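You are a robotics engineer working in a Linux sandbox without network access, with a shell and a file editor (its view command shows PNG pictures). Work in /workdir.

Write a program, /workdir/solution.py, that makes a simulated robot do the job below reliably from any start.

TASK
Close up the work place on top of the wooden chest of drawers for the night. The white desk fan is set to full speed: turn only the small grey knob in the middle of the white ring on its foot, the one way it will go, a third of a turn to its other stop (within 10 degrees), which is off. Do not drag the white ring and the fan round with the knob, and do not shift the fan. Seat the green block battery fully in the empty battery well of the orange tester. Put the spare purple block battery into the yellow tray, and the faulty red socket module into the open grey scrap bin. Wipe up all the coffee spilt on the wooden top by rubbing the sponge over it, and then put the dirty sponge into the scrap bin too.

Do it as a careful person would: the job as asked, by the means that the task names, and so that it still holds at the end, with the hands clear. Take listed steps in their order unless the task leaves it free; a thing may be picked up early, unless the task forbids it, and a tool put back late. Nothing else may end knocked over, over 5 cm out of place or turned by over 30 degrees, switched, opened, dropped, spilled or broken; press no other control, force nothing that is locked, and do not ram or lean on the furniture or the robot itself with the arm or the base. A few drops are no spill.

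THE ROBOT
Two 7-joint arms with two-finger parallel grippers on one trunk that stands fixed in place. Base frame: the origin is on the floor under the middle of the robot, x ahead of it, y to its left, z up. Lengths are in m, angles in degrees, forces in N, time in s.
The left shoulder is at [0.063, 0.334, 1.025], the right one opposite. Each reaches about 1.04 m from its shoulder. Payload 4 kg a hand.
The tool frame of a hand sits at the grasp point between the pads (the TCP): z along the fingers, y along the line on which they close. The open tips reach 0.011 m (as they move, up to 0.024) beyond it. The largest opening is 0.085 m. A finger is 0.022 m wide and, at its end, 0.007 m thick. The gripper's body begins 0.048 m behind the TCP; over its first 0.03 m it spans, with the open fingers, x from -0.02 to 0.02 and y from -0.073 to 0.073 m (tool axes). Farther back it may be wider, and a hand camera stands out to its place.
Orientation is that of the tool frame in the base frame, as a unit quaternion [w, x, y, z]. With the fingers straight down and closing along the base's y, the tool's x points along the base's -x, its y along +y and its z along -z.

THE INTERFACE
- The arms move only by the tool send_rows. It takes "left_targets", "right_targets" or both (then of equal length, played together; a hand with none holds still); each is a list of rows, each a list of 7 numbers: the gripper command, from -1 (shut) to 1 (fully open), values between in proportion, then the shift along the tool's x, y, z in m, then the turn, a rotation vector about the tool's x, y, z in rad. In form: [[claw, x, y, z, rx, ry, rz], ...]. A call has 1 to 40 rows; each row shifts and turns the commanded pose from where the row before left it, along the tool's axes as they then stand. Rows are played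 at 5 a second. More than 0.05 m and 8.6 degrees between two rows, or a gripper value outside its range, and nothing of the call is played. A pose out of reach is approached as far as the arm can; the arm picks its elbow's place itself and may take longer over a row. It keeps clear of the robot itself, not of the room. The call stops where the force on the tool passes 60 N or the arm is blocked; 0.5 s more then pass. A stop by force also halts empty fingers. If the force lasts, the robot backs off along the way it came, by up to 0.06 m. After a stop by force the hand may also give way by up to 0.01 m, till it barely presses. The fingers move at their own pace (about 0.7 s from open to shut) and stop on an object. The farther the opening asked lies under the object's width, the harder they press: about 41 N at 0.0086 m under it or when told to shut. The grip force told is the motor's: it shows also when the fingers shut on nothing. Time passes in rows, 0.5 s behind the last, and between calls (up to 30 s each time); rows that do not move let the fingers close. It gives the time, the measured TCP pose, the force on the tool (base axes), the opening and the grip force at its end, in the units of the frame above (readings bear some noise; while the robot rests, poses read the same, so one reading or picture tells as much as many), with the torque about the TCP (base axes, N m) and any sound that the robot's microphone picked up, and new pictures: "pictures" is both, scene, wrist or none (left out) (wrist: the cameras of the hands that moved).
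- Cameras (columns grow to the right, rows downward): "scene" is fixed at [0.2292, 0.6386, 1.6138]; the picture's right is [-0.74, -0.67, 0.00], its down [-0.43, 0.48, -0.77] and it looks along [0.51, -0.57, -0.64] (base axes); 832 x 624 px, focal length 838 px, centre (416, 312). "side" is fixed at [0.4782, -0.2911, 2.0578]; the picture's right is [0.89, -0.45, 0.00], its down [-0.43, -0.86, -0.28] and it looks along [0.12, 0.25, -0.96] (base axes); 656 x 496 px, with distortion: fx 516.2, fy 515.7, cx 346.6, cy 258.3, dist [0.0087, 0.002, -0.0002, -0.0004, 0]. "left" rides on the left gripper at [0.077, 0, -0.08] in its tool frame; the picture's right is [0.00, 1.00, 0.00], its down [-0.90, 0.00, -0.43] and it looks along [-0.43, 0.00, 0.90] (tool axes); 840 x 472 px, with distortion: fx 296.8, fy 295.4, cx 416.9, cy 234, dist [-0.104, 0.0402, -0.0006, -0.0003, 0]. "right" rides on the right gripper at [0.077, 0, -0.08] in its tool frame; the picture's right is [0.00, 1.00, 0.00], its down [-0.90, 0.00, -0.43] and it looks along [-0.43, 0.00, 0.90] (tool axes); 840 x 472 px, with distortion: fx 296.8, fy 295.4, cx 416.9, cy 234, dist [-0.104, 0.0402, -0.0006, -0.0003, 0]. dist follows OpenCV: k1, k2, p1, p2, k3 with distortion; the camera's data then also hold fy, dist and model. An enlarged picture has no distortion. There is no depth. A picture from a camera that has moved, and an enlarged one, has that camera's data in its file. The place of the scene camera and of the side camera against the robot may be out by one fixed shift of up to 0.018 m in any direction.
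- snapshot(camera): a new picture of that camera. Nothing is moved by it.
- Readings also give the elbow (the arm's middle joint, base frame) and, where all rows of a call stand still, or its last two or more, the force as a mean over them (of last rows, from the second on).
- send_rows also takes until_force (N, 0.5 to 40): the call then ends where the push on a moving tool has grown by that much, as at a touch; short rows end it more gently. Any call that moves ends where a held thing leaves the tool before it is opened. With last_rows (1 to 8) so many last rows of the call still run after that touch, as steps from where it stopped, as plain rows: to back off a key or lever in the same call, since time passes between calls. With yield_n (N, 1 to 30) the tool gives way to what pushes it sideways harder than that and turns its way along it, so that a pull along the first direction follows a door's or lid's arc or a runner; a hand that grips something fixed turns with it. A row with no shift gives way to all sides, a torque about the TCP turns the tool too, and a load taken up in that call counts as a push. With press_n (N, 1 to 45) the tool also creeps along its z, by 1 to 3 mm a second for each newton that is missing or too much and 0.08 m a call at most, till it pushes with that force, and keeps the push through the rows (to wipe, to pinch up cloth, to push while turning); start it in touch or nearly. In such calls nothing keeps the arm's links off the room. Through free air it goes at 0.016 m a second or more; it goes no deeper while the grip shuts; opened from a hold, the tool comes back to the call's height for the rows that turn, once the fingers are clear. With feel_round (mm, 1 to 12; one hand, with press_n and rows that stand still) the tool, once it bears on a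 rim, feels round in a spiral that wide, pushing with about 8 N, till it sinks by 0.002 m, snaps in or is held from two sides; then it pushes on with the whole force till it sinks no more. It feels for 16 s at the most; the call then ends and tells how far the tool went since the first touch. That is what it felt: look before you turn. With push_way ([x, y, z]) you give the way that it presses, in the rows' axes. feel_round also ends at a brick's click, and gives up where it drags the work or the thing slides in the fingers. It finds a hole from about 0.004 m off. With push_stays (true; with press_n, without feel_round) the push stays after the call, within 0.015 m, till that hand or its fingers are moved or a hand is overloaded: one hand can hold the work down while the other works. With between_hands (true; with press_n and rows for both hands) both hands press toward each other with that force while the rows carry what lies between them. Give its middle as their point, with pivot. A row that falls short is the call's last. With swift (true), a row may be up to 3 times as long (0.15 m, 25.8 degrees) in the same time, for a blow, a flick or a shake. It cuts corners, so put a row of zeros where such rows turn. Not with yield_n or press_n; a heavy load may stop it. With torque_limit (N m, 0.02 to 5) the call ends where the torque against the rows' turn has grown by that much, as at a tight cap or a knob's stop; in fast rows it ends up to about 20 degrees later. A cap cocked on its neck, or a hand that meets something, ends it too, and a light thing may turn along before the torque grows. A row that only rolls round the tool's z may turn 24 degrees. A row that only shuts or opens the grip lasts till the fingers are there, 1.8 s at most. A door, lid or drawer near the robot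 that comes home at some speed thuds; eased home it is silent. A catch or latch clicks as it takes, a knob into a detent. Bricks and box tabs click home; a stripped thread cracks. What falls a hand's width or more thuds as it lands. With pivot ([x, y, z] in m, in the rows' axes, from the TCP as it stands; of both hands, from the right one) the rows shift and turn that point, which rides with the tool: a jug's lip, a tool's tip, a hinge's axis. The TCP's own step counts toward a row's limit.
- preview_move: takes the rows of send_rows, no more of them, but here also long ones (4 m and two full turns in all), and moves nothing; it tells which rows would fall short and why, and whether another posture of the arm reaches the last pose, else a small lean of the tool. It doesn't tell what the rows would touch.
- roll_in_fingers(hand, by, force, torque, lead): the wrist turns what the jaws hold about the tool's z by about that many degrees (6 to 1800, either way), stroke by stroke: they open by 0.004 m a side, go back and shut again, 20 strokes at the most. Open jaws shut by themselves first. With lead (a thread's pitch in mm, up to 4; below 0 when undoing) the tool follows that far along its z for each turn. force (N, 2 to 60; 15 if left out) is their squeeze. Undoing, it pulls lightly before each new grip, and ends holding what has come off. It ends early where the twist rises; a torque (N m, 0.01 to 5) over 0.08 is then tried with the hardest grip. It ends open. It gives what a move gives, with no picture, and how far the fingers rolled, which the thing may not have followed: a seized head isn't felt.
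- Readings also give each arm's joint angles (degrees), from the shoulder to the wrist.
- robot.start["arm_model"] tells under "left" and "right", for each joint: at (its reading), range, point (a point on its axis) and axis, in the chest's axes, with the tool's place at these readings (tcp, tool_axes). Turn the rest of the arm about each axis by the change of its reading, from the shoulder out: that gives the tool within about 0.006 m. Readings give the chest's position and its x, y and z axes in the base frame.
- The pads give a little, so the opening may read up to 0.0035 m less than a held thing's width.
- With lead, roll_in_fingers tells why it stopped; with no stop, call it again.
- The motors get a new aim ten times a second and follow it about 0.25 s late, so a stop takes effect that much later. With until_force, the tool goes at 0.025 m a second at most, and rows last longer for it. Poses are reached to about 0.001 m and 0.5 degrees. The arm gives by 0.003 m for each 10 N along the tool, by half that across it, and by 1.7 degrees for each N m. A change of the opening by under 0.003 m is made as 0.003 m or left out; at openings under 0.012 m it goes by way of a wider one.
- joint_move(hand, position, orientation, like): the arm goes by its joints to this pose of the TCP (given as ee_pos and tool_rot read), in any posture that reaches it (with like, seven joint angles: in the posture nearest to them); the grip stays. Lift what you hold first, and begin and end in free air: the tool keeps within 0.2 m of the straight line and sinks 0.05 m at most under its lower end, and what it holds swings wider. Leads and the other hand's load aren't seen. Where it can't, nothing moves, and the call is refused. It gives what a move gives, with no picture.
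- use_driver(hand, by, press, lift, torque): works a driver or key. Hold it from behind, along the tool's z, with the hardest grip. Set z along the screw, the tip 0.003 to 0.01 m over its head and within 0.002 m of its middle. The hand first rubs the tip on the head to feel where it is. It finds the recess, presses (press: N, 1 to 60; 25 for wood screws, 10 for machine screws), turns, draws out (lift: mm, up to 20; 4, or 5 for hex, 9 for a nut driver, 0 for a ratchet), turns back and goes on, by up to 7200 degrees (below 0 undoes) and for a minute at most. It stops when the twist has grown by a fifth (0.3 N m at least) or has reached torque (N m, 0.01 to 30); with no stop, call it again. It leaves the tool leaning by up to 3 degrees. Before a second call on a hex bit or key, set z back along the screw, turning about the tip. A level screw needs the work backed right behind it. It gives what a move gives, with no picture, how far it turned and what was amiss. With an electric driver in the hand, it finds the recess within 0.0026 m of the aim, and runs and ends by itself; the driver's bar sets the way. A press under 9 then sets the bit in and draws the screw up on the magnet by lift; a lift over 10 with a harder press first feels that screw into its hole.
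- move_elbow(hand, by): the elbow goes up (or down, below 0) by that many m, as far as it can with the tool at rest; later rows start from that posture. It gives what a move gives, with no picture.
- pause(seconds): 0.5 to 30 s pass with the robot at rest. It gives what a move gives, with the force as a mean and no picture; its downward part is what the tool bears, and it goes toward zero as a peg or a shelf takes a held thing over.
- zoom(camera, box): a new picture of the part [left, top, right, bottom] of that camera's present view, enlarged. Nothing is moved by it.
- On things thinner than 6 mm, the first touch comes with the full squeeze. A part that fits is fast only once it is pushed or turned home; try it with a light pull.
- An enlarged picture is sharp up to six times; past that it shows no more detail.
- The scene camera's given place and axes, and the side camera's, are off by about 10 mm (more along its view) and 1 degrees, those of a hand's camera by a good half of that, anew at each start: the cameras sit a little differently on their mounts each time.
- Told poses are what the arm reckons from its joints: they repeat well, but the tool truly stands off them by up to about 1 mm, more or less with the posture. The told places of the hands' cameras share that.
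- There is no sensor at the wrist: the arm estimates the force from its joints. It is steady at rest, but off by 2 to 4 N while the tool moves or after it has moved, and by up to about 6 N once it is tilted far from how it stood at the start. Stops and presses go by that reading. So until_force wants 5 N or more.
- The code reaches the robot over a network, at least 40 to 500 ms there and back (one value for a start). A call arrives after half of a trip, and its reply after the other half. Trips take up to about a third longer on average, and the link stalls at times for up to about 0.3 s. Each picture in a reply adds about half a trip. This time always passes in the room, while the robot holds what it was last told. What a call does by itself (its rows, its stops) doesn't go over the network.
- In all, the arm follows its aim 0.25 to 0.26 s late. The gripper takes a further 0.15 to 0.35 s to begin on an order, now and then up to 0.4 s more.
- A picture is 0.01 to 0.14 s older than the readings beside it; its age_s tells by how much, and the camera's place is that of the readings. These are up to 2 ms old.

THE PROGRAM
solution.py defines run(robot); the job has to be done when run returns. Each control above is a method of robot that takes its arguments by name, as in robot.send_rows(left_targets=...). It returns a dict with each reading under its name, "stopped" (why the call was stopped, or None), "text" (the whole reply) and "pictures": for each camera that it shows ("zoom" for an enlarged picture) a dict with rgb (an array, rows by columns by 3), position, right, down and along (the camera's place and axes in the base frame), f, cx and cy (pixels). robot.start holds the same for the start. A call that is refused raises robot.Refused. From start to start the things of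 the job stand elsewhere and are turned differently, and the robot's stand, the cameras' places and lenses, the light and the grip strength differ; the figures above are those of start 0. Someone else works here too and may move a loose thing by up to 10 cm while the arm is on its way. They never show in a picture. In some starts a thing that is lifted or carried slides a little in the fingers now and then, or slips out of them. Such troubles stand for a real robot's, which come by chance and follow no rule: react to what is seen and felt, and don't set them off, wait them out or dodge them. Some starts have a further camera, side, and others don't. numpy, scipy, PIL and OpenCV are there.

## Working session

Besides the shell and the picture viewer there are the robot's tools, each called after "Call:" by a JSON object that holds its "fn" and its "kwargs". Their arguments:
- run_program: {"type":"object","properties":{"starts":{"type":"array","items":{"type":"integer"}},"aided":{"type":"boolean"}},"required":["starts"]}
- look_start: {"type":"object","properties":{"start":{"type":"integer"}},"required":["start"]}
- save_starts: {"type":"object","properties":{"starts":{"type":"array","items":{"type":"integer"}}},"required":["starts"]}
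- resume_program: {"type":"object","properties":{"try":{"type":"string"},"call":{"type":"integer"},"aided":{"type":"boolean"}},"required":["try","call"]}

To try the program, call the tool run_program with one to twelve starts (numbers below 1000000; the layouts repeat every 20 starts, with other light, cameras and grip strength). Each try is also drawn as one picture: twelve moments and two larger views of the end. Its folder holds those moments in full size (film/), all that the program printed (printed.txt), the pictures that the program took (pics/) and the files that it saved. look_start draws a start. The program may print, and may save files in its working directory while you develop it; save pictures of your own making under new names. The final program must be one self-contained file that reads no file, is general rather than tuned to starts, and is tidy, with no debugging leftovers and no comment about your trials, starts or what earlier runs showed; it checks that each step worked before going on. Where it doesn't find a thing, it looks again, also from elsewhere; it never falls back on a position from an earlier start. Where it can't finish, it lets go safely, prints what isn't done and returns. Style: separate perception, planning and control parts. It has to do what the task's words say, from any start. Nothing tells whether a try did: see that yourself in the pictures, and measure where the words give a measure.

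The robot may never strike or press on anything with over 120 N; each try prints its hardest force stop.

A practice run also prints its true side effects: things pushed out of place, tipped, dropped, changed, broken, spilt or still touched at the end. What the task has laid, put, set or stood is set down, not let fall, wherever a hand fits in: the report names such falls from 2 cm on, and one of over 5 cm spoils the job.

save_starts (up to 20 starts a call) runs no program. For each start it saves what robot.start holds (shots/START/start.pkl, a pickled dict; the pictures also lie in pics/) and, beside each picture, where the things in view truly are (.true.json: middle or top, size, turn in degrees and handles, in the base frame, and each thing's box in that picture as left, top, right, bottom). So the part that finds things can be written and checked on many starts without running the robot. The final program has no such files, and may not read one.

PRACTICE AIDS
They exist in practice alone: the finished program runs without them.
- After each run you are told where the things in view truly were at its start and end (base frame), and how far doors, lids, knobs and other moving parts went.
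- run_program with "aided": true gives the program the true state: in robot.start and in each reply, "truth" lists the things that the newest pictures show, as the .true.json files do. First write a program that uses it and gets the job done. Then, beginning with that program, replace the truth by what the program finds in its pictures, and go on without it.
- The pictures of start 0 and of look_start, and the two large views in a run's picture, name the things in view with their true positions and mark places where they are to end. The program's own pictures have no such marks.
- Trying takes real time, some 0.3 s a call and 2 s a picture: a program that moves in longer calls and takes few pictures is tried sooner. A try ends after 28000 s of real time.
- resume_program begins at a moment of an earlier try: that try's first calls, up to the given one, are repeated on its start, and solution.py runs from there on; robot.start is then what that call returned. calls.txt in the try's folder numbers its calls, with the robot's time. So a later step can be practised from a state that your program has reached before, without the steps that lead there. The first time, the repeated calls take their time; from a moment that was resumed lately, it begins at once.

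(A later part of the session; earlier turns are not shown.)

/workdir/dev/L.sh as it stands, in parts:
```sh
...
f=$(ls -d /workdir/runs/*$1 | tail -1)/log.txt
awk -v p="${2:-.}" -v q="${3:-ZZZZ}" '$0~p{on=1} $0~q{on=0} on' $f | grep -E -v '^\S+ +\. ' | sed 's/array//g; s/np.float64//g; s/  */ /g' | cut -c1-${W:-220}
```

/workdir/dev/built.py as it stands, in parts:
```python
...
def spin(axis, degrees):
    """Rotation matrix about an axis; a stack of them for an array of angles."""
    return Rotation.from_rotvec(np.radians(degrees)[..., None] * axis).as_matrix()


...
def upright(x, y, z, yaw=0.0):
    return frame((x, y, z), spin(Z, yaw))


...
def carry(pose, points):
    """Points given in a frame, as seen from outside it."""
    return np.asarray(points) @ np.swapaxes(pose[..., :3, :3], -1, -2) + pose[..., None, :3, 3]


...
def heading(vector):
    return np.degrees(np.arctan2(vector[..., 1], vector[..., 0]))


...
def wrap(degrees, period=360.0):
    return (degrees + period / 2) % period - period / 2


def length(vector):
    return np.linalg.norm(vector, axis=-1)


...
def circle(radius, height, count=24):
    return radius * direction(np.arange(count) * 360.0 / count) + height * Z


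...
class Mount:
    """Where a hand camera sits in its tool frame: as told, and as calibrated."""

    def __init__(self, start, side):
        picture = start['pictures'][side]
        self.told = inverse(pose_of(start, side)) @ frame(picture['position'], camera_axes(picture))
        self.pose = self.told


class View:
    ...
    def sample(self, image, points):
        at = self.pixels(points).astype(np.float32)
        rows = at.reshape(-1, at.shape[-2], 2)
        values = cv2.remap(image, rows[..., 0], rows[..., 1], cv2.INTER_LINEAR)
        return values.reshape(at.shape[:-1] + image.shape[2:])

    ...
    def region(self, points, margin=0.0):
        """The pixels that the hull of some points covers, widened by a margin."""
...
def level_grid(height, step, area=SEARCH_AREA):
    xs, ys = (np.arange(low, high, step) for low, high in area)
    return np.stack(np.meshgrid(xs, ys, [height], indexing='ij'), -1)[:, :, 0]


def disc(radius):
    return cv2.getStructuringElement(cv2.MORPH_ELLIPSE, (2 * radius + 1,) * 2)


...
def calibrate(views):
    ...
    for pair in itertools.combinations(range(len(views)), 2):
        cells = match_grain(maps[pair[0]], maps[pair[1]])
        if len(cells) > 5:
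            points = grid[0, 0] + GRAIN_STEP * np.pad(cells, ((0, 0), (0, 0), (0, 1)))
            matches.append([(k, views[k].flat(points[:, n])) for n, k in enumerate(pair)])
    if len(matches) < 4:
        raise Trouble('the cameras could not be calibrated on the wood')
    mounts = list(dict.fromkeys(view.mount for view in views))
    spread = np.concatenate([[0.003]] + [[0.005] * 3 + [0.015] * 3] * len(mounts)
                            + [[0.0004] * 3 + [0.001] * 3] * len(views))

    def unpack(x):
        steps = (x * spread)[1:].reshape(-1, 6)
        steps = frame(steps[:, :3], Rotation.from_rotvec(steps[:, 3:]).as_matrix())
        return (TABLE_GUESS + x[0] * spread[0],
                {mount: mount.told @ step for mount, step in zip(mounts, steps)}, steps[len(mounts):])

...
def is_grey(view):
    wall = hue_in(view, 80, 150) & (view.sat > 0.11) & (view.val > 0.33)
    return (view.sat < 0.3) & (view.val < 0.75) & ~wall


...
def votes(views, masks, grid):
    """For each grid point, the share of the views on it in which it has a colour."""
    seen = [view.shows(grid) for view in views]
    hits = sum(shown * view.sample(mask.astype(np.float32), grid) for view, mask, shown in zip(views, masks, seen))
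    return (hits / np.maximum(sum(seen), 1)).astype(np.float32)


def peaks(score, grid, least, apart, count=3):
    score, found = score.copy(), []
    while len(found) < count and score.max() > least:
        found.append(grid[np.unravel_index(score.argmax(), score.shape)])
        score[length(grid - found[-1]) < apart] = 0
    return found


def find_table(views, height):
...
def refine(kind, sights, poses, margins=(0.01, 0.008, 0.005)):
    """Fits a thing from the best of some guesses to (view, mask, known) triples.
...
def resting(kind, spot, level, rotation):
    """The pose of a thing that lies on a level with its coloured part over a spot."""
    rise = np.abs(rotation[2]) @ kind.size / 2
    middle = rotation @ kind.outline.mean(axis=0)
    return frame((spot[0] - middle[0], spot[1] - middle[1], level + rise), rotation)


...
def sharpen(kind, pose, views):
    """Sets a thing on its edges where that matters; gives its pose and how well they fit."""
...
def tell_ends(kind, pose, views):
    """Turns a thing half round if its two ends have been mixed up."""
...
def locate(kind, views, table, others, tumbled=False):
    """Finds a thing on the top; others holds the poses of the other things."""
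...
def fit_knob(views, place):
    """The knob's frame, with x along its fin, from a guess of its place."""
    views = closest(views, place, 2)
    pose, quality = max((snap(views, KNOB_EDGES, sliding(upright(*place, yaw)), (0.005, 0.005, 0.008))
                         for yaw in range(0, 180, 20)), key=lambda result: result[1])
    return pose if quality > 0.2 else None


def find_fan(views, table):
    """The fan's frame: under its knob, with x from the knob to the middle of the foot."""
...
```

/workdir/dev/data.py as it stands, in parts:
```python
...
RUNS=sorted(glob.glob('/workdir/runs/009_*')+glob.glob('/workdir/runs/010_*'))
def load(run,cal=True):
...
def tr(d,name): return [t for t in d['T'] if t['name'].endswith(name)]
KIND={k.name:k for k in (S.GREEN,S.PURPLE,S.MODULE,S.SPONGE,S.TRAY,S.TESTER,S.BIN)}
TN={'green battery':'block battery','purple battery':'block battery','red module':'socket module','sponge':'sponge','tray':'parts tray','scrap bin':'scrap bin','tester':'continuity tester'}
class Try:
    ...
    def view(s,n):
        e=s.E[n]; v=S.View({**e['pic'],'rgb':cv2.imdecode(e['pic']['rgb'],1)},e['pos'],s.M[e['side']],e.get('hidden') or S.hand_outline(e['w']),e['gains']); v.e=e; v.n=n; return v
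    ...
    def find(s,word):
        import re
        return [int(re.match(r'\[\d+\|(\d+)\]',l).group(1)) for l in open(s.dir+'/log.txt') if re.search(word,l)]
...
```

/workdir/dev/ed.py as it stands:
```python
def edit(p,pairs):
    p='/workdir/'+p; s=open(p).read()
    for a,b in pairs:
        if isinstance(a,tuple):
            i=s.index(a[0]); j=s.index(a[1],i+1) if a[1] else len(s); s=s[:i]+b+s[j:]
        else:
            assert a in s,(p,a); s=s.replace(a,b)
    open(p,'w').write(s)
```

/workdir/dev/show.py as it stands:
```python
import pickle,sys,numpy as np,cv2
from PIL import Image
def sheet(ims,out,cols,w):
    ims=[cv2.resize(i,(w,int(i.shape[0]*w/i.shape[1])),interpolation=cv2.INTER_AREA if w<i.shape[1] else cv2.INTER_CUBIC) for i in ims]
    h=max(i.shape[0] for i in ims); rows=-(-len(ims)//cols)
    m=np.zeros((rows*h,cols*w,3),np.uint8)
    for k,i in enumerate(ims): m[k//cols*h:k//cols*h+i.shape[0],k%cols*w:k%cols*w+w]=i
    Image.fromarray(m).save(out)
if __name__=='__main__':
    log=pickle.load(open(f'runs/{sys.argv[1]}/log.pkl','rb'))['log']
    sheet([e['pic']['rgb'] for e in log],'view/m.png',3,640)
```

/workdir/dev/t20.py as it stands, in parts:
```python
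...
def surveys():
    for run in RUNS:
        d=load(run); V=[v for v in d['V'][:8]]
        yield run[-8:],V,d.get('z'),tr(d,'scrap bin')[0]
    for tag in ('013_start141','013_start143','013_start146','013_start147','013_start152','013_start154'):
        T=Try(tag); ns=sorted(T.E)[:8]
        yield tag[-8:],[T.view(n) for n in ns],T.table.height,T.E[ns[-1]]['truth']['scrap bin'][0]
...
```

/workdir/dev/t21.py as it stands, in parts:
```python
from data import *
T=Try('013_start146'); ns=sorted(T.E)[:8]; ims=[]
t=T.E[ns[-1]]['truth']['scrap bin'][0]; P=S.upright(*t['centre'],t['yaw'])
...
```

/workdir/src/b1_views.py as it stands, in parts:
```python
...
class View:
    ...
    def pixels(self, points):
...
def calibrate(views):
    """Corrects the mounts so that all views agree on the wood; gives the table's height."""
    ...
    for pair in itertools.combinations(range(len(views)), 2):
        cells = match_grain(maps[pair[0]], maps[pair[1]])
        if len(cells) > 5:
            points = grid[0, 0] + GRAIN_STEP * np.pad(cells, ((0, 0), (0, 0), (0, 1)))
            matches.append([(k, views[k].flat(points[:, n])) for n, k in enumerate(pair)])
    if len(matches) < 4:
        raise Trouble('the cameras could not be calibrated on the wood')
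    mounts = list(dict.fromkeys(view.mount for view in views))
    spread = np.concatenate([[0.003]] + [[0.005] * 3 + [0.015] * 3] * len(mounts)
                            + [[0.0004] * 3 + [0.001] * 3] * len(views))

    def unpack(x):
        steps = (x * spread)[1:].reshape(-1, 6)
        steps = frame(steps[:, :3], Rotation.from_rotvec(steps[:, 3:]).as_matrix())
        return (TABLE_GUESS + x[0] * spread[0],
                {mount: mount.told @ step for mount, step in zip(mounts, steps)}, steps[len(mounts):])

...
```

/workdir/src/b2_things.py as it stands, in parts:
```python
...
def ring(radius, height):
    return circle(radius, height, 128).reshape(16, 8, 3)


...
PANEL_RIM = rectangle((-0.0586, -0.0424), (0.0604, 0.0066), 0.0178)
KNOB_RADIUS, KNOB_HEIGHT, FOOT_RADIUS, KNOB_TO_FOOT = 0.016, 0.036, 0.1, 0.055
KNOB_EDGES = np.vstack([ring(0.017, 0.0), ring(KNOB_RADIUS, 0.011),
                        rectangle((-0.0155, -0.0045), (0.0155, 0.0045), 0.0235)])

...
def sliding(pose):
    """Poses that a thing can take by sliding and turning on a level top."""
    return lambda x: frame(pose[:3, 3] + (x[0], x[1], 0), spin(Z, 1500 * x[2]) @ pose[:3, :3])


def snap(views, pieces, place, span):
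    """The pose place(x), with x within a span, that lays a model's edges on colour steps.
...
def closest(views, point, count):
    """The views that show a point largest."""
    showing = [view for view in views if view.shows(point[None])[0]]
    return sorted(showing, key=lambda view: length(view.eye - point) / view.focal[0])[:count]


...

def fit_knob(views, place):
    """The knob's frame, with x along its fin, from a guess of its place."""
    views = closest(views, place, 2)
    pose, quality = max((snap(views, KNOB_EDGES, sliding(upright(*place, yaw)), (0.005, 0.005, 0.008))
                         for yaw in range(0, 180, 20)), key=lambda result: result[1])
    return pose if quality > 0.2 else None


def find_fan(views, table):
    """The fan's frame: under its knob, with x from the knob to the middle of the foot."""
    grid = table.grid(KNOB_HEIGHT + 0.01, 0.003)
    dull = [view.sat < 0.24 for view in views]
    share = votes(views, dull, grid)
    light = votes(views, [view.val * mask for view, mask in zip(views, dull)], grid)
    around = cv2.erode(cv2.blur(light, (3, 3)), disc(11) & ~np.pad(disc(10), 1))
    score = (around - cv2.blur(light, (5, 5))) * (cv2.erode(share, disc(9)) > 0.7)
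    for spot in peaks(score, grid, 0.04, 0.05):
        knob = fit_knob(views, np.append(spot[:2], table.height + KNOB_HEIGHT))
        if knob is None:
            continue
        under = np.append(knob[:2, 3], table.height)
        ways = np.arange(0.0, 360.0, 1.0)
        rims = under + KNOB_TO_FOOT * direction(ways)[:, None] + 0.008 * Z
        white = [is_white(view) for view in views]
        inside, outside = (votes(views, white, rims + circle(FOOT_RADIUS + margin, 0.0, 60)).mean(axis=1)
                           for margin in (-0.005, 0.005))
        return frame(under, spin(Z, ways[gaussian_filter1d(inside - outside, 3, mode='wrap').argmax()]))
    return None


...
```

View /workdir/view/m.png

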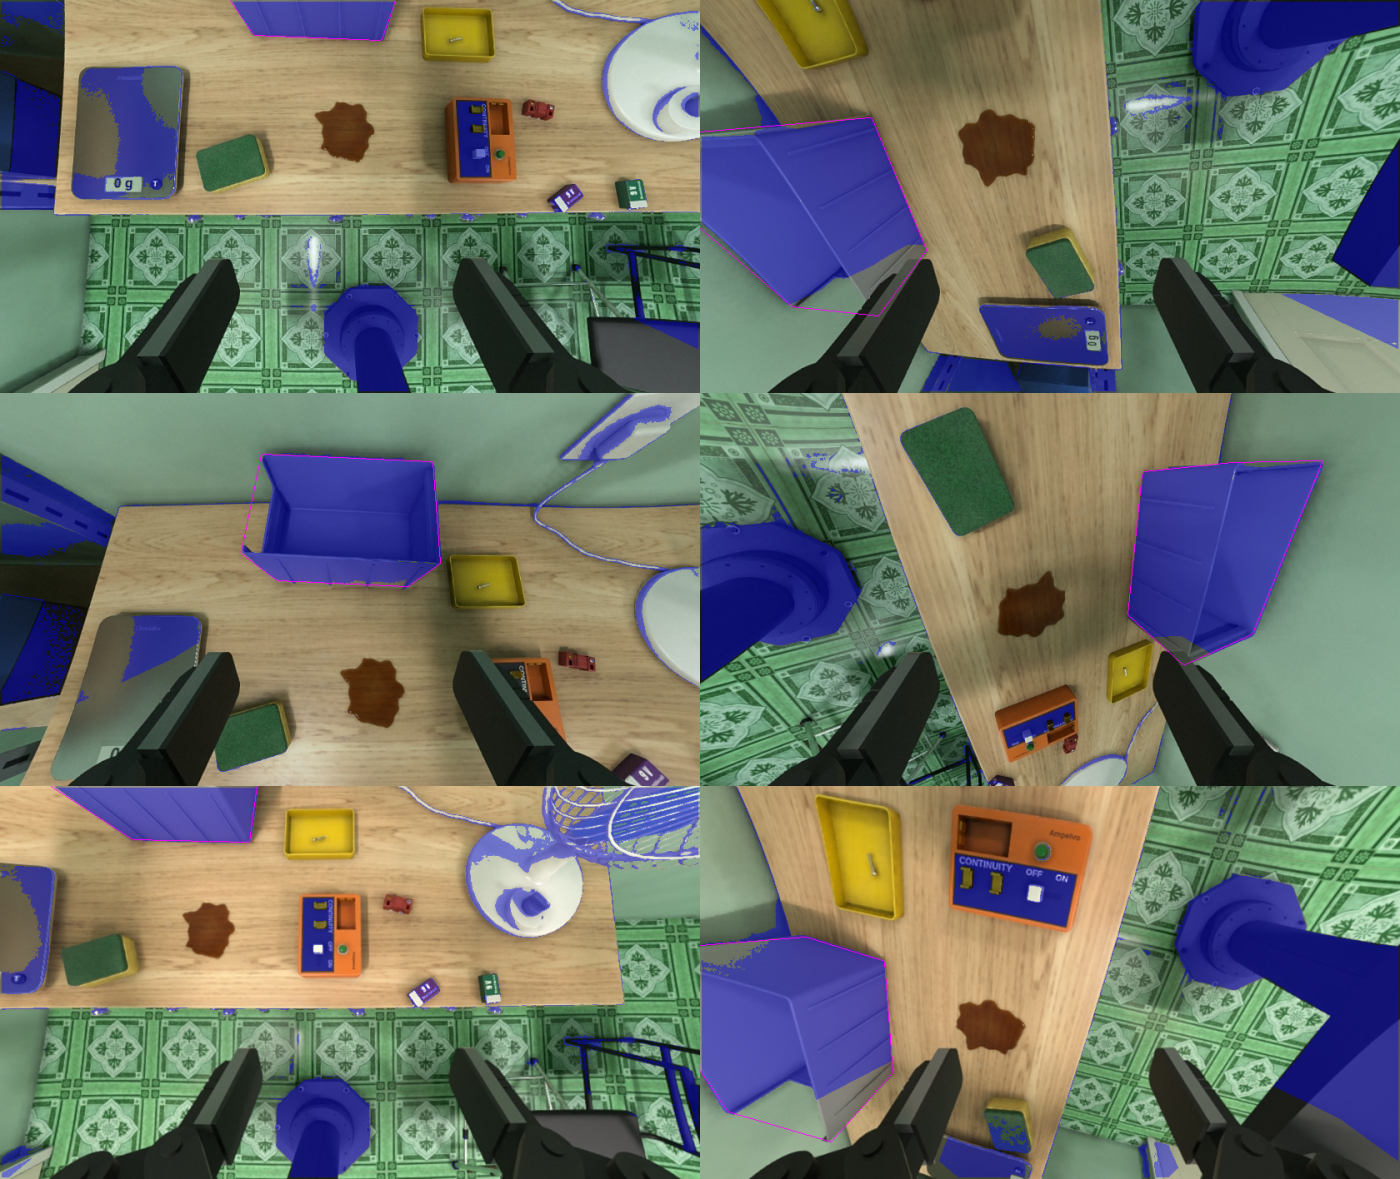

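```bash
cd /workdir/dev && cat > t22.py <<'EOF'
from t20 import *
def grey(view,r):
    return cv2.morphologyEx(S.is_grey(view).astype(np.uint8),cv2.MORPH_OPEN,S.disc(r))>0
for name,V,z,t in surveys():
    table=S.find_table(V,z); o=[]
    kind=S.replace(S.BIN,colour=lambda v:grey(v,2)); 
    sights=[(v,kind.colour(v),np.ones_like(v.open,bool)) for v in V]
    grid=table.grid(kind.size[2]/2+kind.outline[:,2].mean(),0.003); span=np.sqrt(kind.size[0]*kind.size[1])
    score=S.votes([s[0] for s in sights],[s[1] for s in sights],grid)
    for spot in S.peaks(cv2.GaussianBlur(score,(0,0),span/4/0.003),grid,0.25,span):
        g=[S.resting(kind,spot,z,S.spin(S.Z,y)) for y in (0,45,90,135)]
        pose,mis=S.refine(kind,sights,g)
        if mis>0.012: continue
        p2,q=S.sharpen(S.BIN,S.tell_ends(S.BIN,pose,V),V)
        R=[v.region(S.carry(pose,kind.outline))&(v.open>0) for v in V]; fill=sum((r&s[1]).sum() for r,s in zip(R,sights))/sum(r.sum() for r in R)
        e=lambda p:f"{(p[0,3]-t['centre'][0])*1000:.1f},{(p[1,3]-t['centre'][1])*1000:.1f},{S.wrap(S.heading(p[:,0])-t['yaw'],180):.1f}"
        o.append(f"m{mis*1000:.1f} q{q:.2f} f{fill:.2f} {e(pose)} > {e(p2)}")
    print(name,t['yaw'],round(z*1000-840,1),' | '.join(o),flush=True)
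EOF
time python3 t22.py
```

```text
start101 105.0 2.1 m1.7 q0.55 f0.85 -0.1,-1.2,-0.6 > 0.9,-1.0,0.3 | m6.7 q0.15 f0.66 30.9,573.2,81.3 > 23.9,570.8,82.1
start102 4.0 -1.0 m1.9 q0.44 f0.93 -1.7,-0.1,-0.3 > 0.7,-0.7,-0.4
start103 179.0 0.2 m2.3 q0.58 f0.94 -0.4,-1.5,-0.6 > 1.6,0.7,-0.7 | m8.5 q0.00 f0.32 35.6,-756.1,44.3 > 35.6,-756.1,44.3
start104 -98.0 0.3 m3.0 q0.42 f0.93 -1.3,0.4,-0.1 > -3.3,-1.4,-0.3
start105 -25.0 0.2 m2.3 q0.52 f0.94 -0.1,-0.5,-0.2 > -0.3,-3.1,0.0
start106 177.0 0.6 m2.6 q0.68 f0.95 0.1,-0.8,-0.6 > 2.1,1.4,-0.4 | m2.6 q0.68 f0.95 0.1,-0.8,-0.6 > 2.1,1.4,-0.4 | m7.9 q0.22 f0.32 -38.2,-643.3,-8.1 > -44.6,-642.7,-5.9
start108 -81.0 0.4 m2.2 q0.62 f0.95 -0.2,-1.6,0.4 > -0.4,-2.2,0.3 | m6.9 q0.20 f0.51 35.9,530.9,4.0 > 25.3,518.9,1.3
start109 -176.0 0.1 m2.2 q0.47 f0.89 -0.0,1.0,0.3 > 2.2,0.2,0.2
start110 180.0 0.8 m1.7 q0.59 f0.94 -1.1,-0.4,-0.4 > 1.1,1.6,0.1
start114 -11.0 0.8 m2.2 q0.61 f0.96 -0.9,-1.1,-0.9 > 0.5,-3.9,-0.7 | m2.2 q0.61 f0.96 -0.9,-1.1,-0.9 > 0.5,-3.9,-0.7 | m6.3 q0.22 f0.39 -307.9,320.6,20.3 > -312.9,324.6,16.7
start115 -12.0 0.8 m2.3 q0.51 f0.95 -0.6,3.7,-0.3 > 1.4,1.7,-0.7
start116 3.0 0.2 m1.9 q0.66 f0.95 -1.6,-1.1,0.0 > 1.0,-2.5,0.0
start118 1.0 1.3 m2.4 q0.59 f0.90 0.0,-0.1,-0.5 > 1.2,-1.7,-0.5
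start119 -5.0 1.4 m2.3 q0.49 f0.95 -2.6,-0.7,-0.1 > -1.2,-2.9,-0.0 | m2.3 q0.49 f0.95 -2.6,-0.7,-0.1 > -1.2,-2.9,-0.0
start141 105.0 2.1 m2.5 q0.52 f0.84 -1.0,0.6,-0.0 > 0.8,-0.4,0.2 | m6.6 q0.37 f0.49 41.1,580.6,68.5 > 29.9,586.8,63.1 | m7.5 q0.33 f0.31 -84.2,-660.9,-80.2 > -78.4,-660.1,-78.9
start143 179.0 0.5 m3.2 q0.60 f0.89 -0.0,-1.6,-0.2 > 1.2,1.0,-0.3 | m3.2 q0.60 f0.89 -0.0,-1.6,-0.2 > 1.2,1.0,-0.3
start146 177.0 1.7 m1.7 q0.71 f0.94 -1.6,-1.4,-0.1 > 0.4,0.6,-0.3 | m6.5 q0.22 f0.42 -230.4,316.6,-85.0 > -233.4,309.2,-84.7
start147 -170.0 -0.2 m1.7 q0.64 f0.94 0.4,-1.3,0.3 > 2.8,-1.3,0.1 | m1.7 q0.64 f0.94 0.4,-1.3,0.3 > 2.8,-1.3,0.1
start152 0.0 1.6 m2.5 q0.65 f0.95 -1.2,0.3,0.9 > 1.0,-0.9,0.4 | m6.8 q0.18 f0.61 11.7,536.3,47.7 > 17.7,546.1,44.4 | m2.5 q0.65 f0.95 -1.2,0.3,0.9 > 1.0,-0.9,0.4
start154 -11.0 -0.0 m1.8 q0.60 f0.95 -2.4,1.0,-0.7 > -0.6,-2.8,-0.5 | m6.7 q0.47 f0.37 -254.9,222.0,7.4 > -254.5,221.2,5.0 | m1.8 q0.60 f0.95 -2.4,1.0,-0.7 > -0.6,-2.8,-0.5
real	0m13.413s
user	0m13.870s
sys	0m0.721s
```

```bash
cd /workdir && awk '/switch the/{on=1} /seat the/{on=0} on' runs/013_start141/log.txt | sed 's/array//g; s/np.float64//g; s/  */ /g' | cut -c1-150 | head -60
```

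```text
[54|25] ===== switch the fan off
[63|26] . send r 9 [ 0.543 -0.4298 1.0146] [ 4 11 18 106 -7 38 7] [3.6, -1.0, -1.1] 0.0853 0.2 
[66|27] . send r 8 [ 0.616 -0.4453 0.9298] [-26 40 -19 138 -5 -64 14] [3.6, -1.5, -0.9] 0.0853 0.1 
[67|28] . send r 1 [ 0.616 -0.4455 0.9296] [-26 40 -19 138 -5 -64 14] [3.7, -1.7, -1.0] 0.0853 0.0 
[67|30] knob [ 0.6971 -0.4632 0.8781] 51.83999999999999 120.0 -8.16000000000001
[68|31] . send r 1 [ 0.616 -0.4454 0.9296] [-26 40 -19 138 -5 -64 14] [3.7, -1.4, -0.9] 0.0551 0.0 
[71|32] . send r 8 [ 0.653 -0.4267 0.9181] [ 0 44 -18 120 -57 -68 22] [3.9, -3.3, 1.0] 0.0551 0.0 
[72|33] . send r 1 [ 0.6517 -0.4276 0.9182] [ 0 44 -18 120 -57 -68 22] [5.4, -2.3, -0.5] 0.0551 0.2 
[73|34] . send r 6 [ 0.6878 -0.4572 0.9001] [ -4 48 -16 115 -52 -65 24] [4.7, -1.4, -0.7] 0.0551 0.1 
[75|35] . send r 1 [ 0.6883 -0.4553 0.9002] [ -4 48 -16 115 -52 -65 23] [5.6, 1.1, -0.2] 0.0307 1.5 
[76|36] . send r 1 [ 0.6877 -0.457 0.9 ] [ -4 48 -16 115 -52 -65 23] [6.7, -3.1, -0.9] 0.0549 0.1 
[77|37] . send r 3 [ 0.6512 -0.4279 0.9191] [ -1 44 -18 121 -57 -68 22] [5.5, -2.7, -1.0] 0.0549 0.1 
[78|38] . send r 1 [ 0.6511 -0.4278 0.9186] [ -1 44 -18 121 -57 -68 22] [5.5, -2.5, -1.1] 0.0549 0.0 
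[79|39] . send r 1 [ 0.6511 -0.4278 0.9187] [ -1 44 -18 121 -57 -68 22] [5.4, -2.5, -1.1] 0.0549 0.0 
[81|40] . send r 6 [ 0.6875 -0.4566 0.8997] [ -4 48 -16 115 -52 -65 23] [7.1, -1.4, 0.7] 0.0549 0.1 
[82|41] . send r 1 [ 0.6882 -0.4551 0.8999] [ -4 48 -16 115 -52 -65 23] [7.5, -1.1, 0.1] 0.0307 2.2 
[86|42] . send r 20 [ 0.6855 -0.4665 0.8997] [-53 53 -29 110 66 -38 -9] [2.1, 0.0, 0.8] 0.0307 3.3 click
[88|43] . send r 1 [ 0.6852 -0.468 0.9004] [-53 53 -29 109 66 -38 -10] [4.2, -0.5, -0.5] 0.0549 0.1 
[89|44] . send r 3 [ 0.6415 -0.4838 0.9193] [-59 48 -29 115 70 -40 -12] [5.3, -1.3, -0.4] 0.0549 0.1 
[91|45] . send r 9 [ 0.6121 -0.4466 0.9298] [-27 39 -19 138 -5 -64 13] [4.8, -2.4, -0.4] 0.0549 0.0 
[92|46] . send r 1 [ 0.614 -0.4457 0.9299] [-26 40 -19 138 -6 -64 13] [4.2, -0.5, -1.0] 0.0549 0.0 
[93|47] . send r 1 [ 0.6139 -0.4457 0.9297] [-26 40 -19 138 -5 -66 13] [6.6, -3.0, -0.3] 0.0848 0.0 
[93|49] knob [ 0.6971 -0.462 0.8781] 103.84 67.99999999999999 -8.16000000000001
[95|50] . send r 1 [ 0.6139 -0.4457 0.9298] [-26 40 -19 138 -5 -66 13] [6.4, -2.7, -0.3] 0.0549 0.2 
[97|51] . send r 8 [ 0.6521 -0.4264 0.9189] [ -1 45 -19 120 -57 -69 22] [5.8, -2.9, -1.8] 0.0549 0.1 
[99|52] . send r 6 [ 0.6885 -0.4554 0.8998] [ -4 48 -16 114 -52 -65 23] [6.3, -2.8, 0.0] 0.0549 0.2 
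[100|53] . send r 1 [ 0.6884 -0.4553 0.8998] [ -4 48 -16 114 -52 -65 23] [6.5, -2.8, 0.1] 0.0307 1.5 
[101|54] . send r 1 [ 0.6884 -0.4553 0.8998] [ -4 48 -16 114 -52 -65 23] [6.3, -2.8, -0.1] 0.0543 0.1 
[103|55] . send r 3 [ 0.6522 -0.4263 0.9189] [ 0 44 -18 120 -57 -68 22] [5.4, -4.0, -1.5] 0.0543 0.0 
[104|56] . send r 1 [ 0.6523 -0.4266 0.9186] [ 0 44 -18 120 -57 -68 22] [5.3, -4.0, -1.1] 0.0543 0.1 
[104|57] . send r 1 [ 0.6523 -0.4266 0.9187] [ 0 44 -18 120 -57 -68 22] [5.1, -4.0, -1.3] 0.0543 0.0 
[106|58] . send r 6 [ 0.6882 -0.4558 0.8995] [ -4 48 -16 114 -52 -65 23] [6.0, -2.8, -1.8] 0.0543 0.0 
[107|59] . send r 1 [ 0.6882 -0.4551 0.9006] [ -4 48 -16 114 -53 -65 24] [5.8, -4.0, -0.7] 0.0304 1.7 
[110|60] . send r 11 [ 0.6865 -0.4609 0.9006] [-29 46 -17 124 7 -56 12] [5.6, -3.0, -0.8] 0.0304 2.3 
[112|61] . send r 1 [ 0.6865 -0.4608 0.9005] [-29 46 -17 124 7 -56 12] [5.6, -1.9, -0.5] 0.0556 0.1 
[113|62] . send r 3 [ 0.6391 -0.4565 0.9188] [-32 42 -18 132 8 -60 12] [5.9, -1.4, 0.4] 0.0556 0.1 
[114|63] . send r 3 [ 0.6108 -0.4615 0.9297] [-41 40 -19 135 23 -57 9] [5.9, -1.6, 0.5] 0.0556 0.1 
[115|64] . send r 1 [ 0.6119 -0.4633 0.9296] [-41 40 -19 135 23 -57 9] [4.8, -2.0, 1.4] 0.0556 0.0 
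[116|65] . send r 1 [ 0.6122 -0.4626 0.9297] [-41 40 -19 135 23 -57 9] [3.0, -3.9, -1.0] 0.0853 0.0 
[116|67] knob [ 0.6971 -0.4625 0.8781] 140.24 31.59999999999998 -8.16000000000001
[118|68] . send r 1 [ 0.6122 -0.4626 0.9297] [-41 40 -19 135 23 -57 9] [2.9, -3.8, -0.7] 0.0551 0.0 
[120|69] . send r 11 [ 0.6524 -0.4274 0.9184] [ 2 44 -14 120 -58 -66 21] [6.0, -1.9, 0.3] 0.0551 0.1 
[122|70] . send r 6 [ 0.6888 -0.4564 0.8998] [ -1 48 -12 114 -53 -62 22] [5.5, -1.6, 0.2] 0.0551 0.1 
[124|71] . send r 1 [ 0.6891 -0.4555 0.8998] [ -1 48 -12 114 -53 -62 22] [6.9, -0.2, 0.2] 0.0307 1.2 
[125|72] . send r 1 [ 0.6886 -0.4567 0.8996] [ -1 48 -12 114 -53 -62 22] [5.3, -2.8, 0.1] 0.0549 0.0 
[126|73] . send r 3 [ 0.6523 -0.4277 0.9189] [ 2 43 -13 120 -57 -65 20] [5.4, -1.0, -1.8] 0.0549 0.0 
[128|74] . send r 8 [ 0.6143 -0.4455 0.9296] [-22 39 -14 138 -4 -65 10] [6.7, -2.0, 0.2] 0.0549 0.1 
[129|75] . send r 1 [ 0.6144 -0.4455 0.9296] [-22 39 -14 138 -4 -65 10] [6.8, -1.8, -0.1] 0.0848 0.0 
[129|77] knob [ 0.6971 -0.4622 0.8781] 138.56 33.27999999999999 -8.16000000000001
[131|78] . send r 1 [ 0.6144 -0.4454 0.9296] [-22 39 -14 138 -4 -65 10] [6.6, -2.1, -0.2] 0.0549 0.1 
[133|79] . send r 8 [ 0.6526 -0.4269 0.9182] [ 3 43 -12 120 -58 -65 20] [4.8, -3.0, -0.3] 0.0549 0.1 
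[135|80] . send r 6 [ 0.689 -0.4564 0.9003] [ 0 47 -10 114 -53 -61 21] [5.9, -2.3, -0.7] 0.0549 0.1 
[136|81] . send r 1 [ 0.689 -0.456 0.9003] [ 0 47 -10 114 -53 -61 21] [6.4, -2.5, -0.7] 0.0307 2.0 
[139|82] . send r 11 [ 0.6872 -0.4606 0.9005] [-24 46 -12 124 4 -56 8] [5.8, -2.7, -0.1] 0.0304 1.4 click
[140|83] . send r 1 [ 0.6873 -0.4605 0.9006] [-24 46 -12 124 4 -56 8] [5.5, -2.4, -0.3] 0.0543 0.1 
[141|84] . send r 3 [ 0.6403 -0.4542 0.9188] [-25 41 -12 133 5 -60 8] [5.3, -1.8, 1.0] 0.0543 0.0 
[143|85] . send r 5 [ 0.6196 -0.4274 0.9303] [ -7 39 -14 135 -32 -66 12] [5.7, -3.2, 0.3] 0.0543 0.1 
[144|86] . send r 1 [ 0.6197 -0.4275 0.9304] [ -7 39 -14 134 -32 -66 12] [5.8, -2.9, 0.4] 0.0853 0.0 
[144|88] knob [ 0.697 -0.4624 0.8781] 165.28 6.560000000000002 -8.16000000000001
[146|89] . send r 1 [ 0.6197 -0.4275 0.9303] [ -7 39 -14 134 -32 -66 12] [5.4, -2.9, 0.3] 0.0551 0.0 
```

```bash
cd /workdir && for s in 143 146 147 152 154; do awk '/switch the/{on=1} /seat the/{on=0} on' runs/013_start$s/log.txt | sed 's/array//g; s/np.float64//g; s/  */ /g' | grep -E 'knob| 0\.0(30|29|31)[0-9]* [0-9.]+ ' | awk '{if($2=="knob") print "knob",$(NF-2),$(NF-1); else print $5,$(NF-2),$(NF-1),$NF}' | tr '\n' ';'; echo; done; for s in 120 121 122; do grep -E ' 0\.0(30|29|31|28)[0-9]* [0-9.]+ ' runs/011_start$s/log.txt | head -4 | awk '{print $5,$(NF-2),$(NF-1),$NF}' | tr '\n' ';'; echo; done; grep -h -i -E 'dial|ring|fan' runs/013_start141/*.txt | head -8 | cut -c1-250; ls runs/013_start141
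```

```text
knob 46.72 120.0;1 1.7] 0.0307 2.4;20 2.5] 0.0307 2.3;1 1.0] 0.0307 1.7;20 2.7] 0.0307 2.3;knob -13.920000000000002 0.6399999999999864;
knob 49.19999999999999 120.0;1 2.6] 0.0308 2.4;20 0.0308 2.2 click;1 3.4] 0.0308 2.6;20 1.6] 0.0308 2.8;knob 166.72 2.4799999999999898;
knob 44.8 120.0;1 -1.9] 0.0312 18.7;20 0.0312 19.2 click;1 0.3] 0.0308 3.9;20 -0.6] 0.0308 4.0;knob 165.28 -0.4800000000000182;
knob 46.96 120.0;1 -1.0] 0.0312 2.8;20 -1.0] 0.0307 2.1;1 2.0] 0.0307 1.6;20 -1.3] 0.0307 2.0;knob 165.51999999999998 1.4400000000000261;
knob 45.04 120.0;1 -0.3] 0.0312 19.1;20 0.0312 19.1 click;1 -0.3] 0.0308 3.3;20 -2.0] 0.0308 4.0;knob 167.20000000000002 -2.160000000000025;
1 -0.4] 0.0312 18.0;20 0.0312 17.7 click;1 -0.4] 0.0304 1.6;20 -1.8] 0.0304 2.0;
1 -0.3] 0.0308 3.2;20 0.0312 20.9 click;1 -1.8] 0.0308 2.0;20 1.9] 0.0308 2.1;
1 1.6] 0.0308 1.4;20 0.0311 16.3 click;1 0.7] 0.0308 3.0;20 3.1] 0.0308 2.7;
[54|25] ===== switch the fan off
calls.txt
film
film.png
log.pkl
log.txt
pics
printed.txt
solution.py
```

```bash
cd /workdir/dev && cat > t23.py <<'EOF'
from data import *
import inspect,textwrap
src=inspect.getsource(S.calibrate)
def cal(sp):
    d=dict(vars(S)); exec(src.replace('[[0.003]]',f'[[{sp}]]'),d); return d['calibrate']
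def sets():
    for run in RUNS:
        d=load(run); yield run[-3:],d['V'][:8],{'tester':tr(d,'tester'),'battery':[t for t in tr(d,'block battery') if 'centre' in t],'module':tr(d,'module')},None
    for tag in ('013_start141','013_start143','013_start146','013_start147','013_start152','013_start154'):
        T=Try(tag); ns=sorted(T.E); t=T.E[ns[7]]['truth']
        yield tag[-3:],[T.view(n) for n in ns[:8]],{'tester':t['continuity tester'],'battery':t['block battery'],'module':t['socket module']},(T,ns)
for i,(name,V,t,extra) in enumerate(sets()):
    if i%2!=int(sys.argv[1]): continue
    o=[]
    for sp in (0.003,0.0003):
        for v in V: v.mount.pose=v.mount.told
        z=cal(sp)(V); table=S.find_table(V,z); P={}; e=[]
        for k,n in ((S.TESTER,'tester'),(S.SPONGE,None),(S.MODULE,'module'),(S.PURPLE,'battery'),(S.GREEN,'battery')):
            p=S.locate(k,V,table,P)
            if p is None: continue
            P[k]=p
            if n: e.append(min(S.length(p[:2,3]-x['centre'][:2]) for x in t[n] if 'centre' in x)*1000)
        s=f"z{z*1000-840:.1f} {np.round(e,1)}"
        if extra:
            T,ns=extra; fan=S.find_fan(V,table); k=S.fit_knob([T.view(ns[9])],fan[:3,3]+S.KNOB_HEIGHT*S.Z); s+=f" fin {S.heading(k[:,0]):.1f}"
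        o.append(s)
    print(name,' | '.join(o),flush=True)
EOF
(python3 t23.py 0 > /tmp/a.txt & python3 t23.py 1 > /tmp/b.txt; wait; cat /tmp/a.txt /tmp/b.txt)
```

```text
101 z2.0 [0.5 0.6 1.  1.2] | z0.2 [0.7 0.  0.5 0.6]
103 z0.2 [0.5 0.8 1.2 0.6] | z0.0 [0.5 0.8 1.1 0.6]
105 z0.2 [2.  1.  0.9 0.9] | z0.0 [2.  0.9 0.8 0.9]
108 z0.4 [1.  0.5 1.  0.4] | z0.1 [1.  0.4 0.8 0.3]
110 z0.9 [0.7 0.6 1.1 0.1] | z0.1 [0.9 1.  0.9 0.3]
115 z0.8 [0.5 2.3 0.7 0.8] | z0.1 [0.7 2.1 0.7 1.2]
118 z1.3 [0.8 2.  1.2 1.7] | z0.2 [1.2 2.1 1.1 1.2]
141 z2.1 [2.  1.3 1.6 1.8] fin 46.5 | z0.2 [2.  1.2 1.3 1.7] fin 44.8
146 z1.6 [0.6 1.4 0.8 1.2] fin 47.0 | z0.1 [0.9 1.4 0.7 0.9] fin 44.6
152 z1.4 [1.1 0.7 0.2 0.4] fin 46.7 | z0.1 [1.4 1.  0.5 0.5] fin 51.6
102 z-1.1 [1.  0.8 0.9 0.1] | z-0.1 [1.2 1.2 1.3 0.5]
104 z0.3 [0.5 1.4 1.7 1.7] | z0.0 [0.5 1.3 1.6 1.6]
106 z0.5 [0.9 0.7 0.3 1. ] | z0.1 [0.9 0.7 0.4 0.8]
109 z0.1 [1.9 0.8 0.6 2.1] | z0.0 [1.9 0.7 0.6 2.1]
114 z0.9 [0.4 1.1 1.5 1.6] | z0.1 [0.5 1.  0.6 1.1]
116 z0.3 [0.3 0.2 1.1 0.9] | z0.0 [0.4 0.2 1.1 1. ]
119 z1.6 [0.7 0.7 0.5 0.9] | z0.2 [1.  0.1 0.3 0.7]
143 z0.6 [0.9 0.8 2.  1. ] fin 48.0 | z0.1 [1.1 1.1 1.8 1.1] fin 45.5
147 z-0.1 [2.1 1.2 1.9 1.8] fin 45.3 | z-0.0 [2.  1.2 1.9 1.8] fin 45.0
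154 z-0.1 [0.4 0.4 1.2 1.1] fin 45.3 | z-0.0 [0.4 0.4 1.2 1.1] fin 45.3
```

```bash
cd /workdir/dev && python3 - <<'EOF'
from ed import edit
edit('src/b1_views.py',[("np.concatenate([[0.003]] +","np.concatenate([[0.0005]] +")])
EOF
cat > t24.py <<'EOF'
from data import *
ims=[]
for tag,ks in (('013_start152',(9,11)),('013_start141',(9,11)),('013_start146',(9,11))):
    T=Try(tag); ns=sorted(T.E); V=[T.view(n) for n in ns[:8]]
    for v in V: v.mount.pose=v.mount.told
    z=S.calibrate(V); table=S.find_table(V,z); fan=S.find_fan(V,table)
    for k in ks:
        v=T.view(ns[k]); p=S.fit_knob([v],fan[:3,3]+S.KNOB_HEIGHT*S.Z); im=v.rgb.copy()
        for q in v.pixels(S.carry(p,S.KNOB_EDGES).reshape(-1,3)): cv2.circle(im,tuple(int(x) for x in q),1,(255,0,255),-1)
        print(tag,k,p[:3,3].round(4),S.heading(p[:,0]).round(1),S.heading(fan[:,0]).round(1)); ims.append(im)
sheet(ims,'/workdir/view/m.png',2,780)
EOF
python3 t24.py
```

```text
013_start152 9 [ 0.698  -0.465   0.8763] 33.2 -6.0
013_start152 11 [ 0.6979 -0.4648  0.8763] 165.5 -6.0
013_start141 9 [ 0.6992 -0.4633  0.8764] 45.3 -6.0
013_start141 11 [ 0.6992 -0.4623  0.8764] 105.6 -6.0
013_start146 9 [ 0.7472 -0.4143  0.8763] 44.8 -6.0
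013_start146 11 [ 0.7477 -0.4147  0.8763] 166.0 -6.0
```

View /workdir/view/m.png

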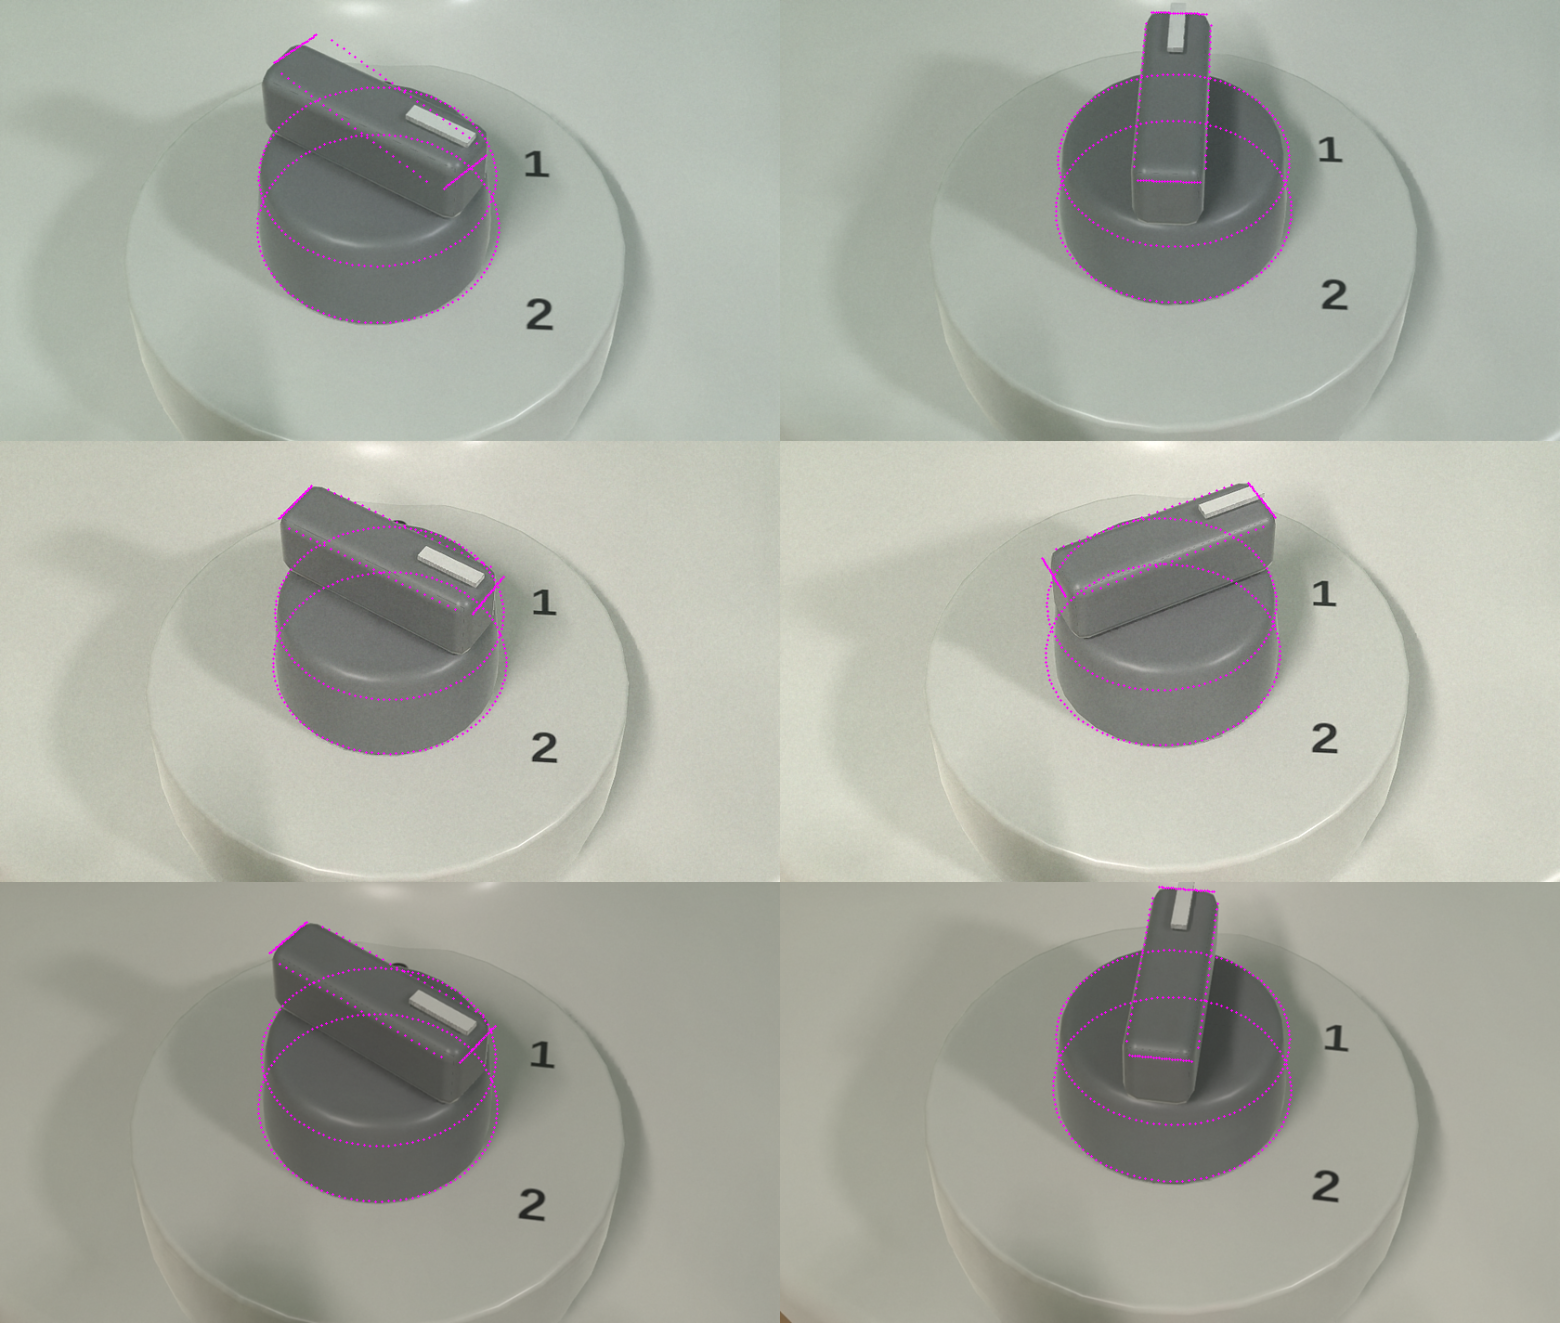

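```bash
cd /workdir/dev && python3 - <<'EOF'
from ed import edit
edit('src/b2_things.py',[(("def fit_knob(","def find_fan("),'''def fit_knob(views, place):
    """The middle of the knob's base, from a guess of it."""
    views = closest(views, place, 2)
    pose, quality = max((snap(views, KNOB_EDGES, sliding(upright(*place, yaw)), (0.005, 0.005, 0.008))
                         for yaw in range(0, 180, 20)), key=lambda result: result[1])
    return pose[:3, 3] if quality > 0.2 else None


def fin_heading(view, knob):
    """The heading of the knob's fin: the one along which its picture is most streaky."""
    patch = level_grid(FIN_HEIGHT - 0.002, 0.0003, ((-0.013, 0.013), (-0.01, 0.01)))

    def streaks(yaw):
        grey = np.log(view.sample(view.colour, carry(upright(*knob, yaw), patch)).mean(axis=-1) + 10)
        return (np.diff(grey.mean(axis=0)) ** 2).sum()

    return max(np.arange(0.0, 180.0, 0.5), key=streaks)


'''),
("under = np.append(knob[:2, 3], table.height)","under = np.append(knob[:2], table.height)"),
("KNOB_RADIUS, KNOB_HEIGHT, FOOT_RADIUS, KNOB_TO_FOOT = 0.016, 0.036, 0.1, 0.055","KNOB_RADIUS, KNOB_HEIGHT, FIN_HEIGHT = 0.0157, 0.036, 0.0235\nFOOT_RADIUS, KNOB_TO_FOOT = 0.1, 0.055"),
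("np.vstack([ring(0.017, 0.0), ring(KNOB_RADIUS, 0.011),","np.vstack([ring(0.0163, 0.0), ring(KNOB_RADIUS, 0.011),"),
("(0.0155, 0.0045), 0.0235)","(0.0155, 0.0045), FIN_HEIGHT)")])
EOF
cat > t24.py <<'EOF'
from data import *
for tag in ('013_start152','013_start141','013_start146','013_start143','013_start147','013_start154'):
    T=Try(tag); ns=sorted(T.E); V=[T.view(n) for n in ns[:8]]
    for v in V: v.mount.pose=v.mount.told
    z=S.calibrate(V); table=S.find_table(V,z); fan=S.find_fan(V,table); o=[]
    for n in T.find(' knob '):
        v=T.view(n); p=S.fit_knob([v],fan[:3,3]+S.KNOB_HEIGHT*S.Z)
        o.append(f"{p[:2].round(4)} {S.fin_heading(v,p)}/{S.fin_heading(v,p+[.002,.002,0])}/{S.fin_heading(v,p-[.002,.002,0])}")
    print(tag,fan[:2,3].round(4),*o)
EOF
python3 t24.py
```

```text
013_start152 [ 0.699  -0.4662] [ 0.6974 -0.4642] 45.0/45.0/45.0 [ 0.6985 -0.4649] 165.0/165.0/165.0
013_start141 [ 0.699  -0.4634] [ 0.6987 -0.4627] 45.0/45.0/45.0 [ 0.6985 -0.4626] 105.5/105.0/105.5 [ 0.6988 -0.4625] 140.5/140.0/140.0 [ 0.6986 -0.4627] 139.5/140.5/140.0 [ 0.699  -0.4633] 164.5/164.5/164.5 [ 0.6983 -0.4624] 165.5/165.5/165.5
013_start146 [ 0.7484 -0.4161] [ 0.7465 -0.4141] 44.5/44.5/45.0 [ 0.7484 -0.4146] 165.0/165.0/164.5
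013_start143 [ 0.6981 -0.4149] [ 0.6977 -0.4133] 44.5/44.0/44.5 [ 0.6991 -0.4135] 165.5/165.5/165.0
013_start147 [ 0.6983 -0.4179] [ 0.6968 -0.4139] 44.0/44.0/45.5 [ 0.6982 -0.4143] 165.5/165.5/165.5
013_start154 [ 0.7481 -0.4143] [ 0.7475 -0.4134] 45.0/45.0/45.0 [ 0.7475 -0.4137] 165.0/165.0/166.0
```

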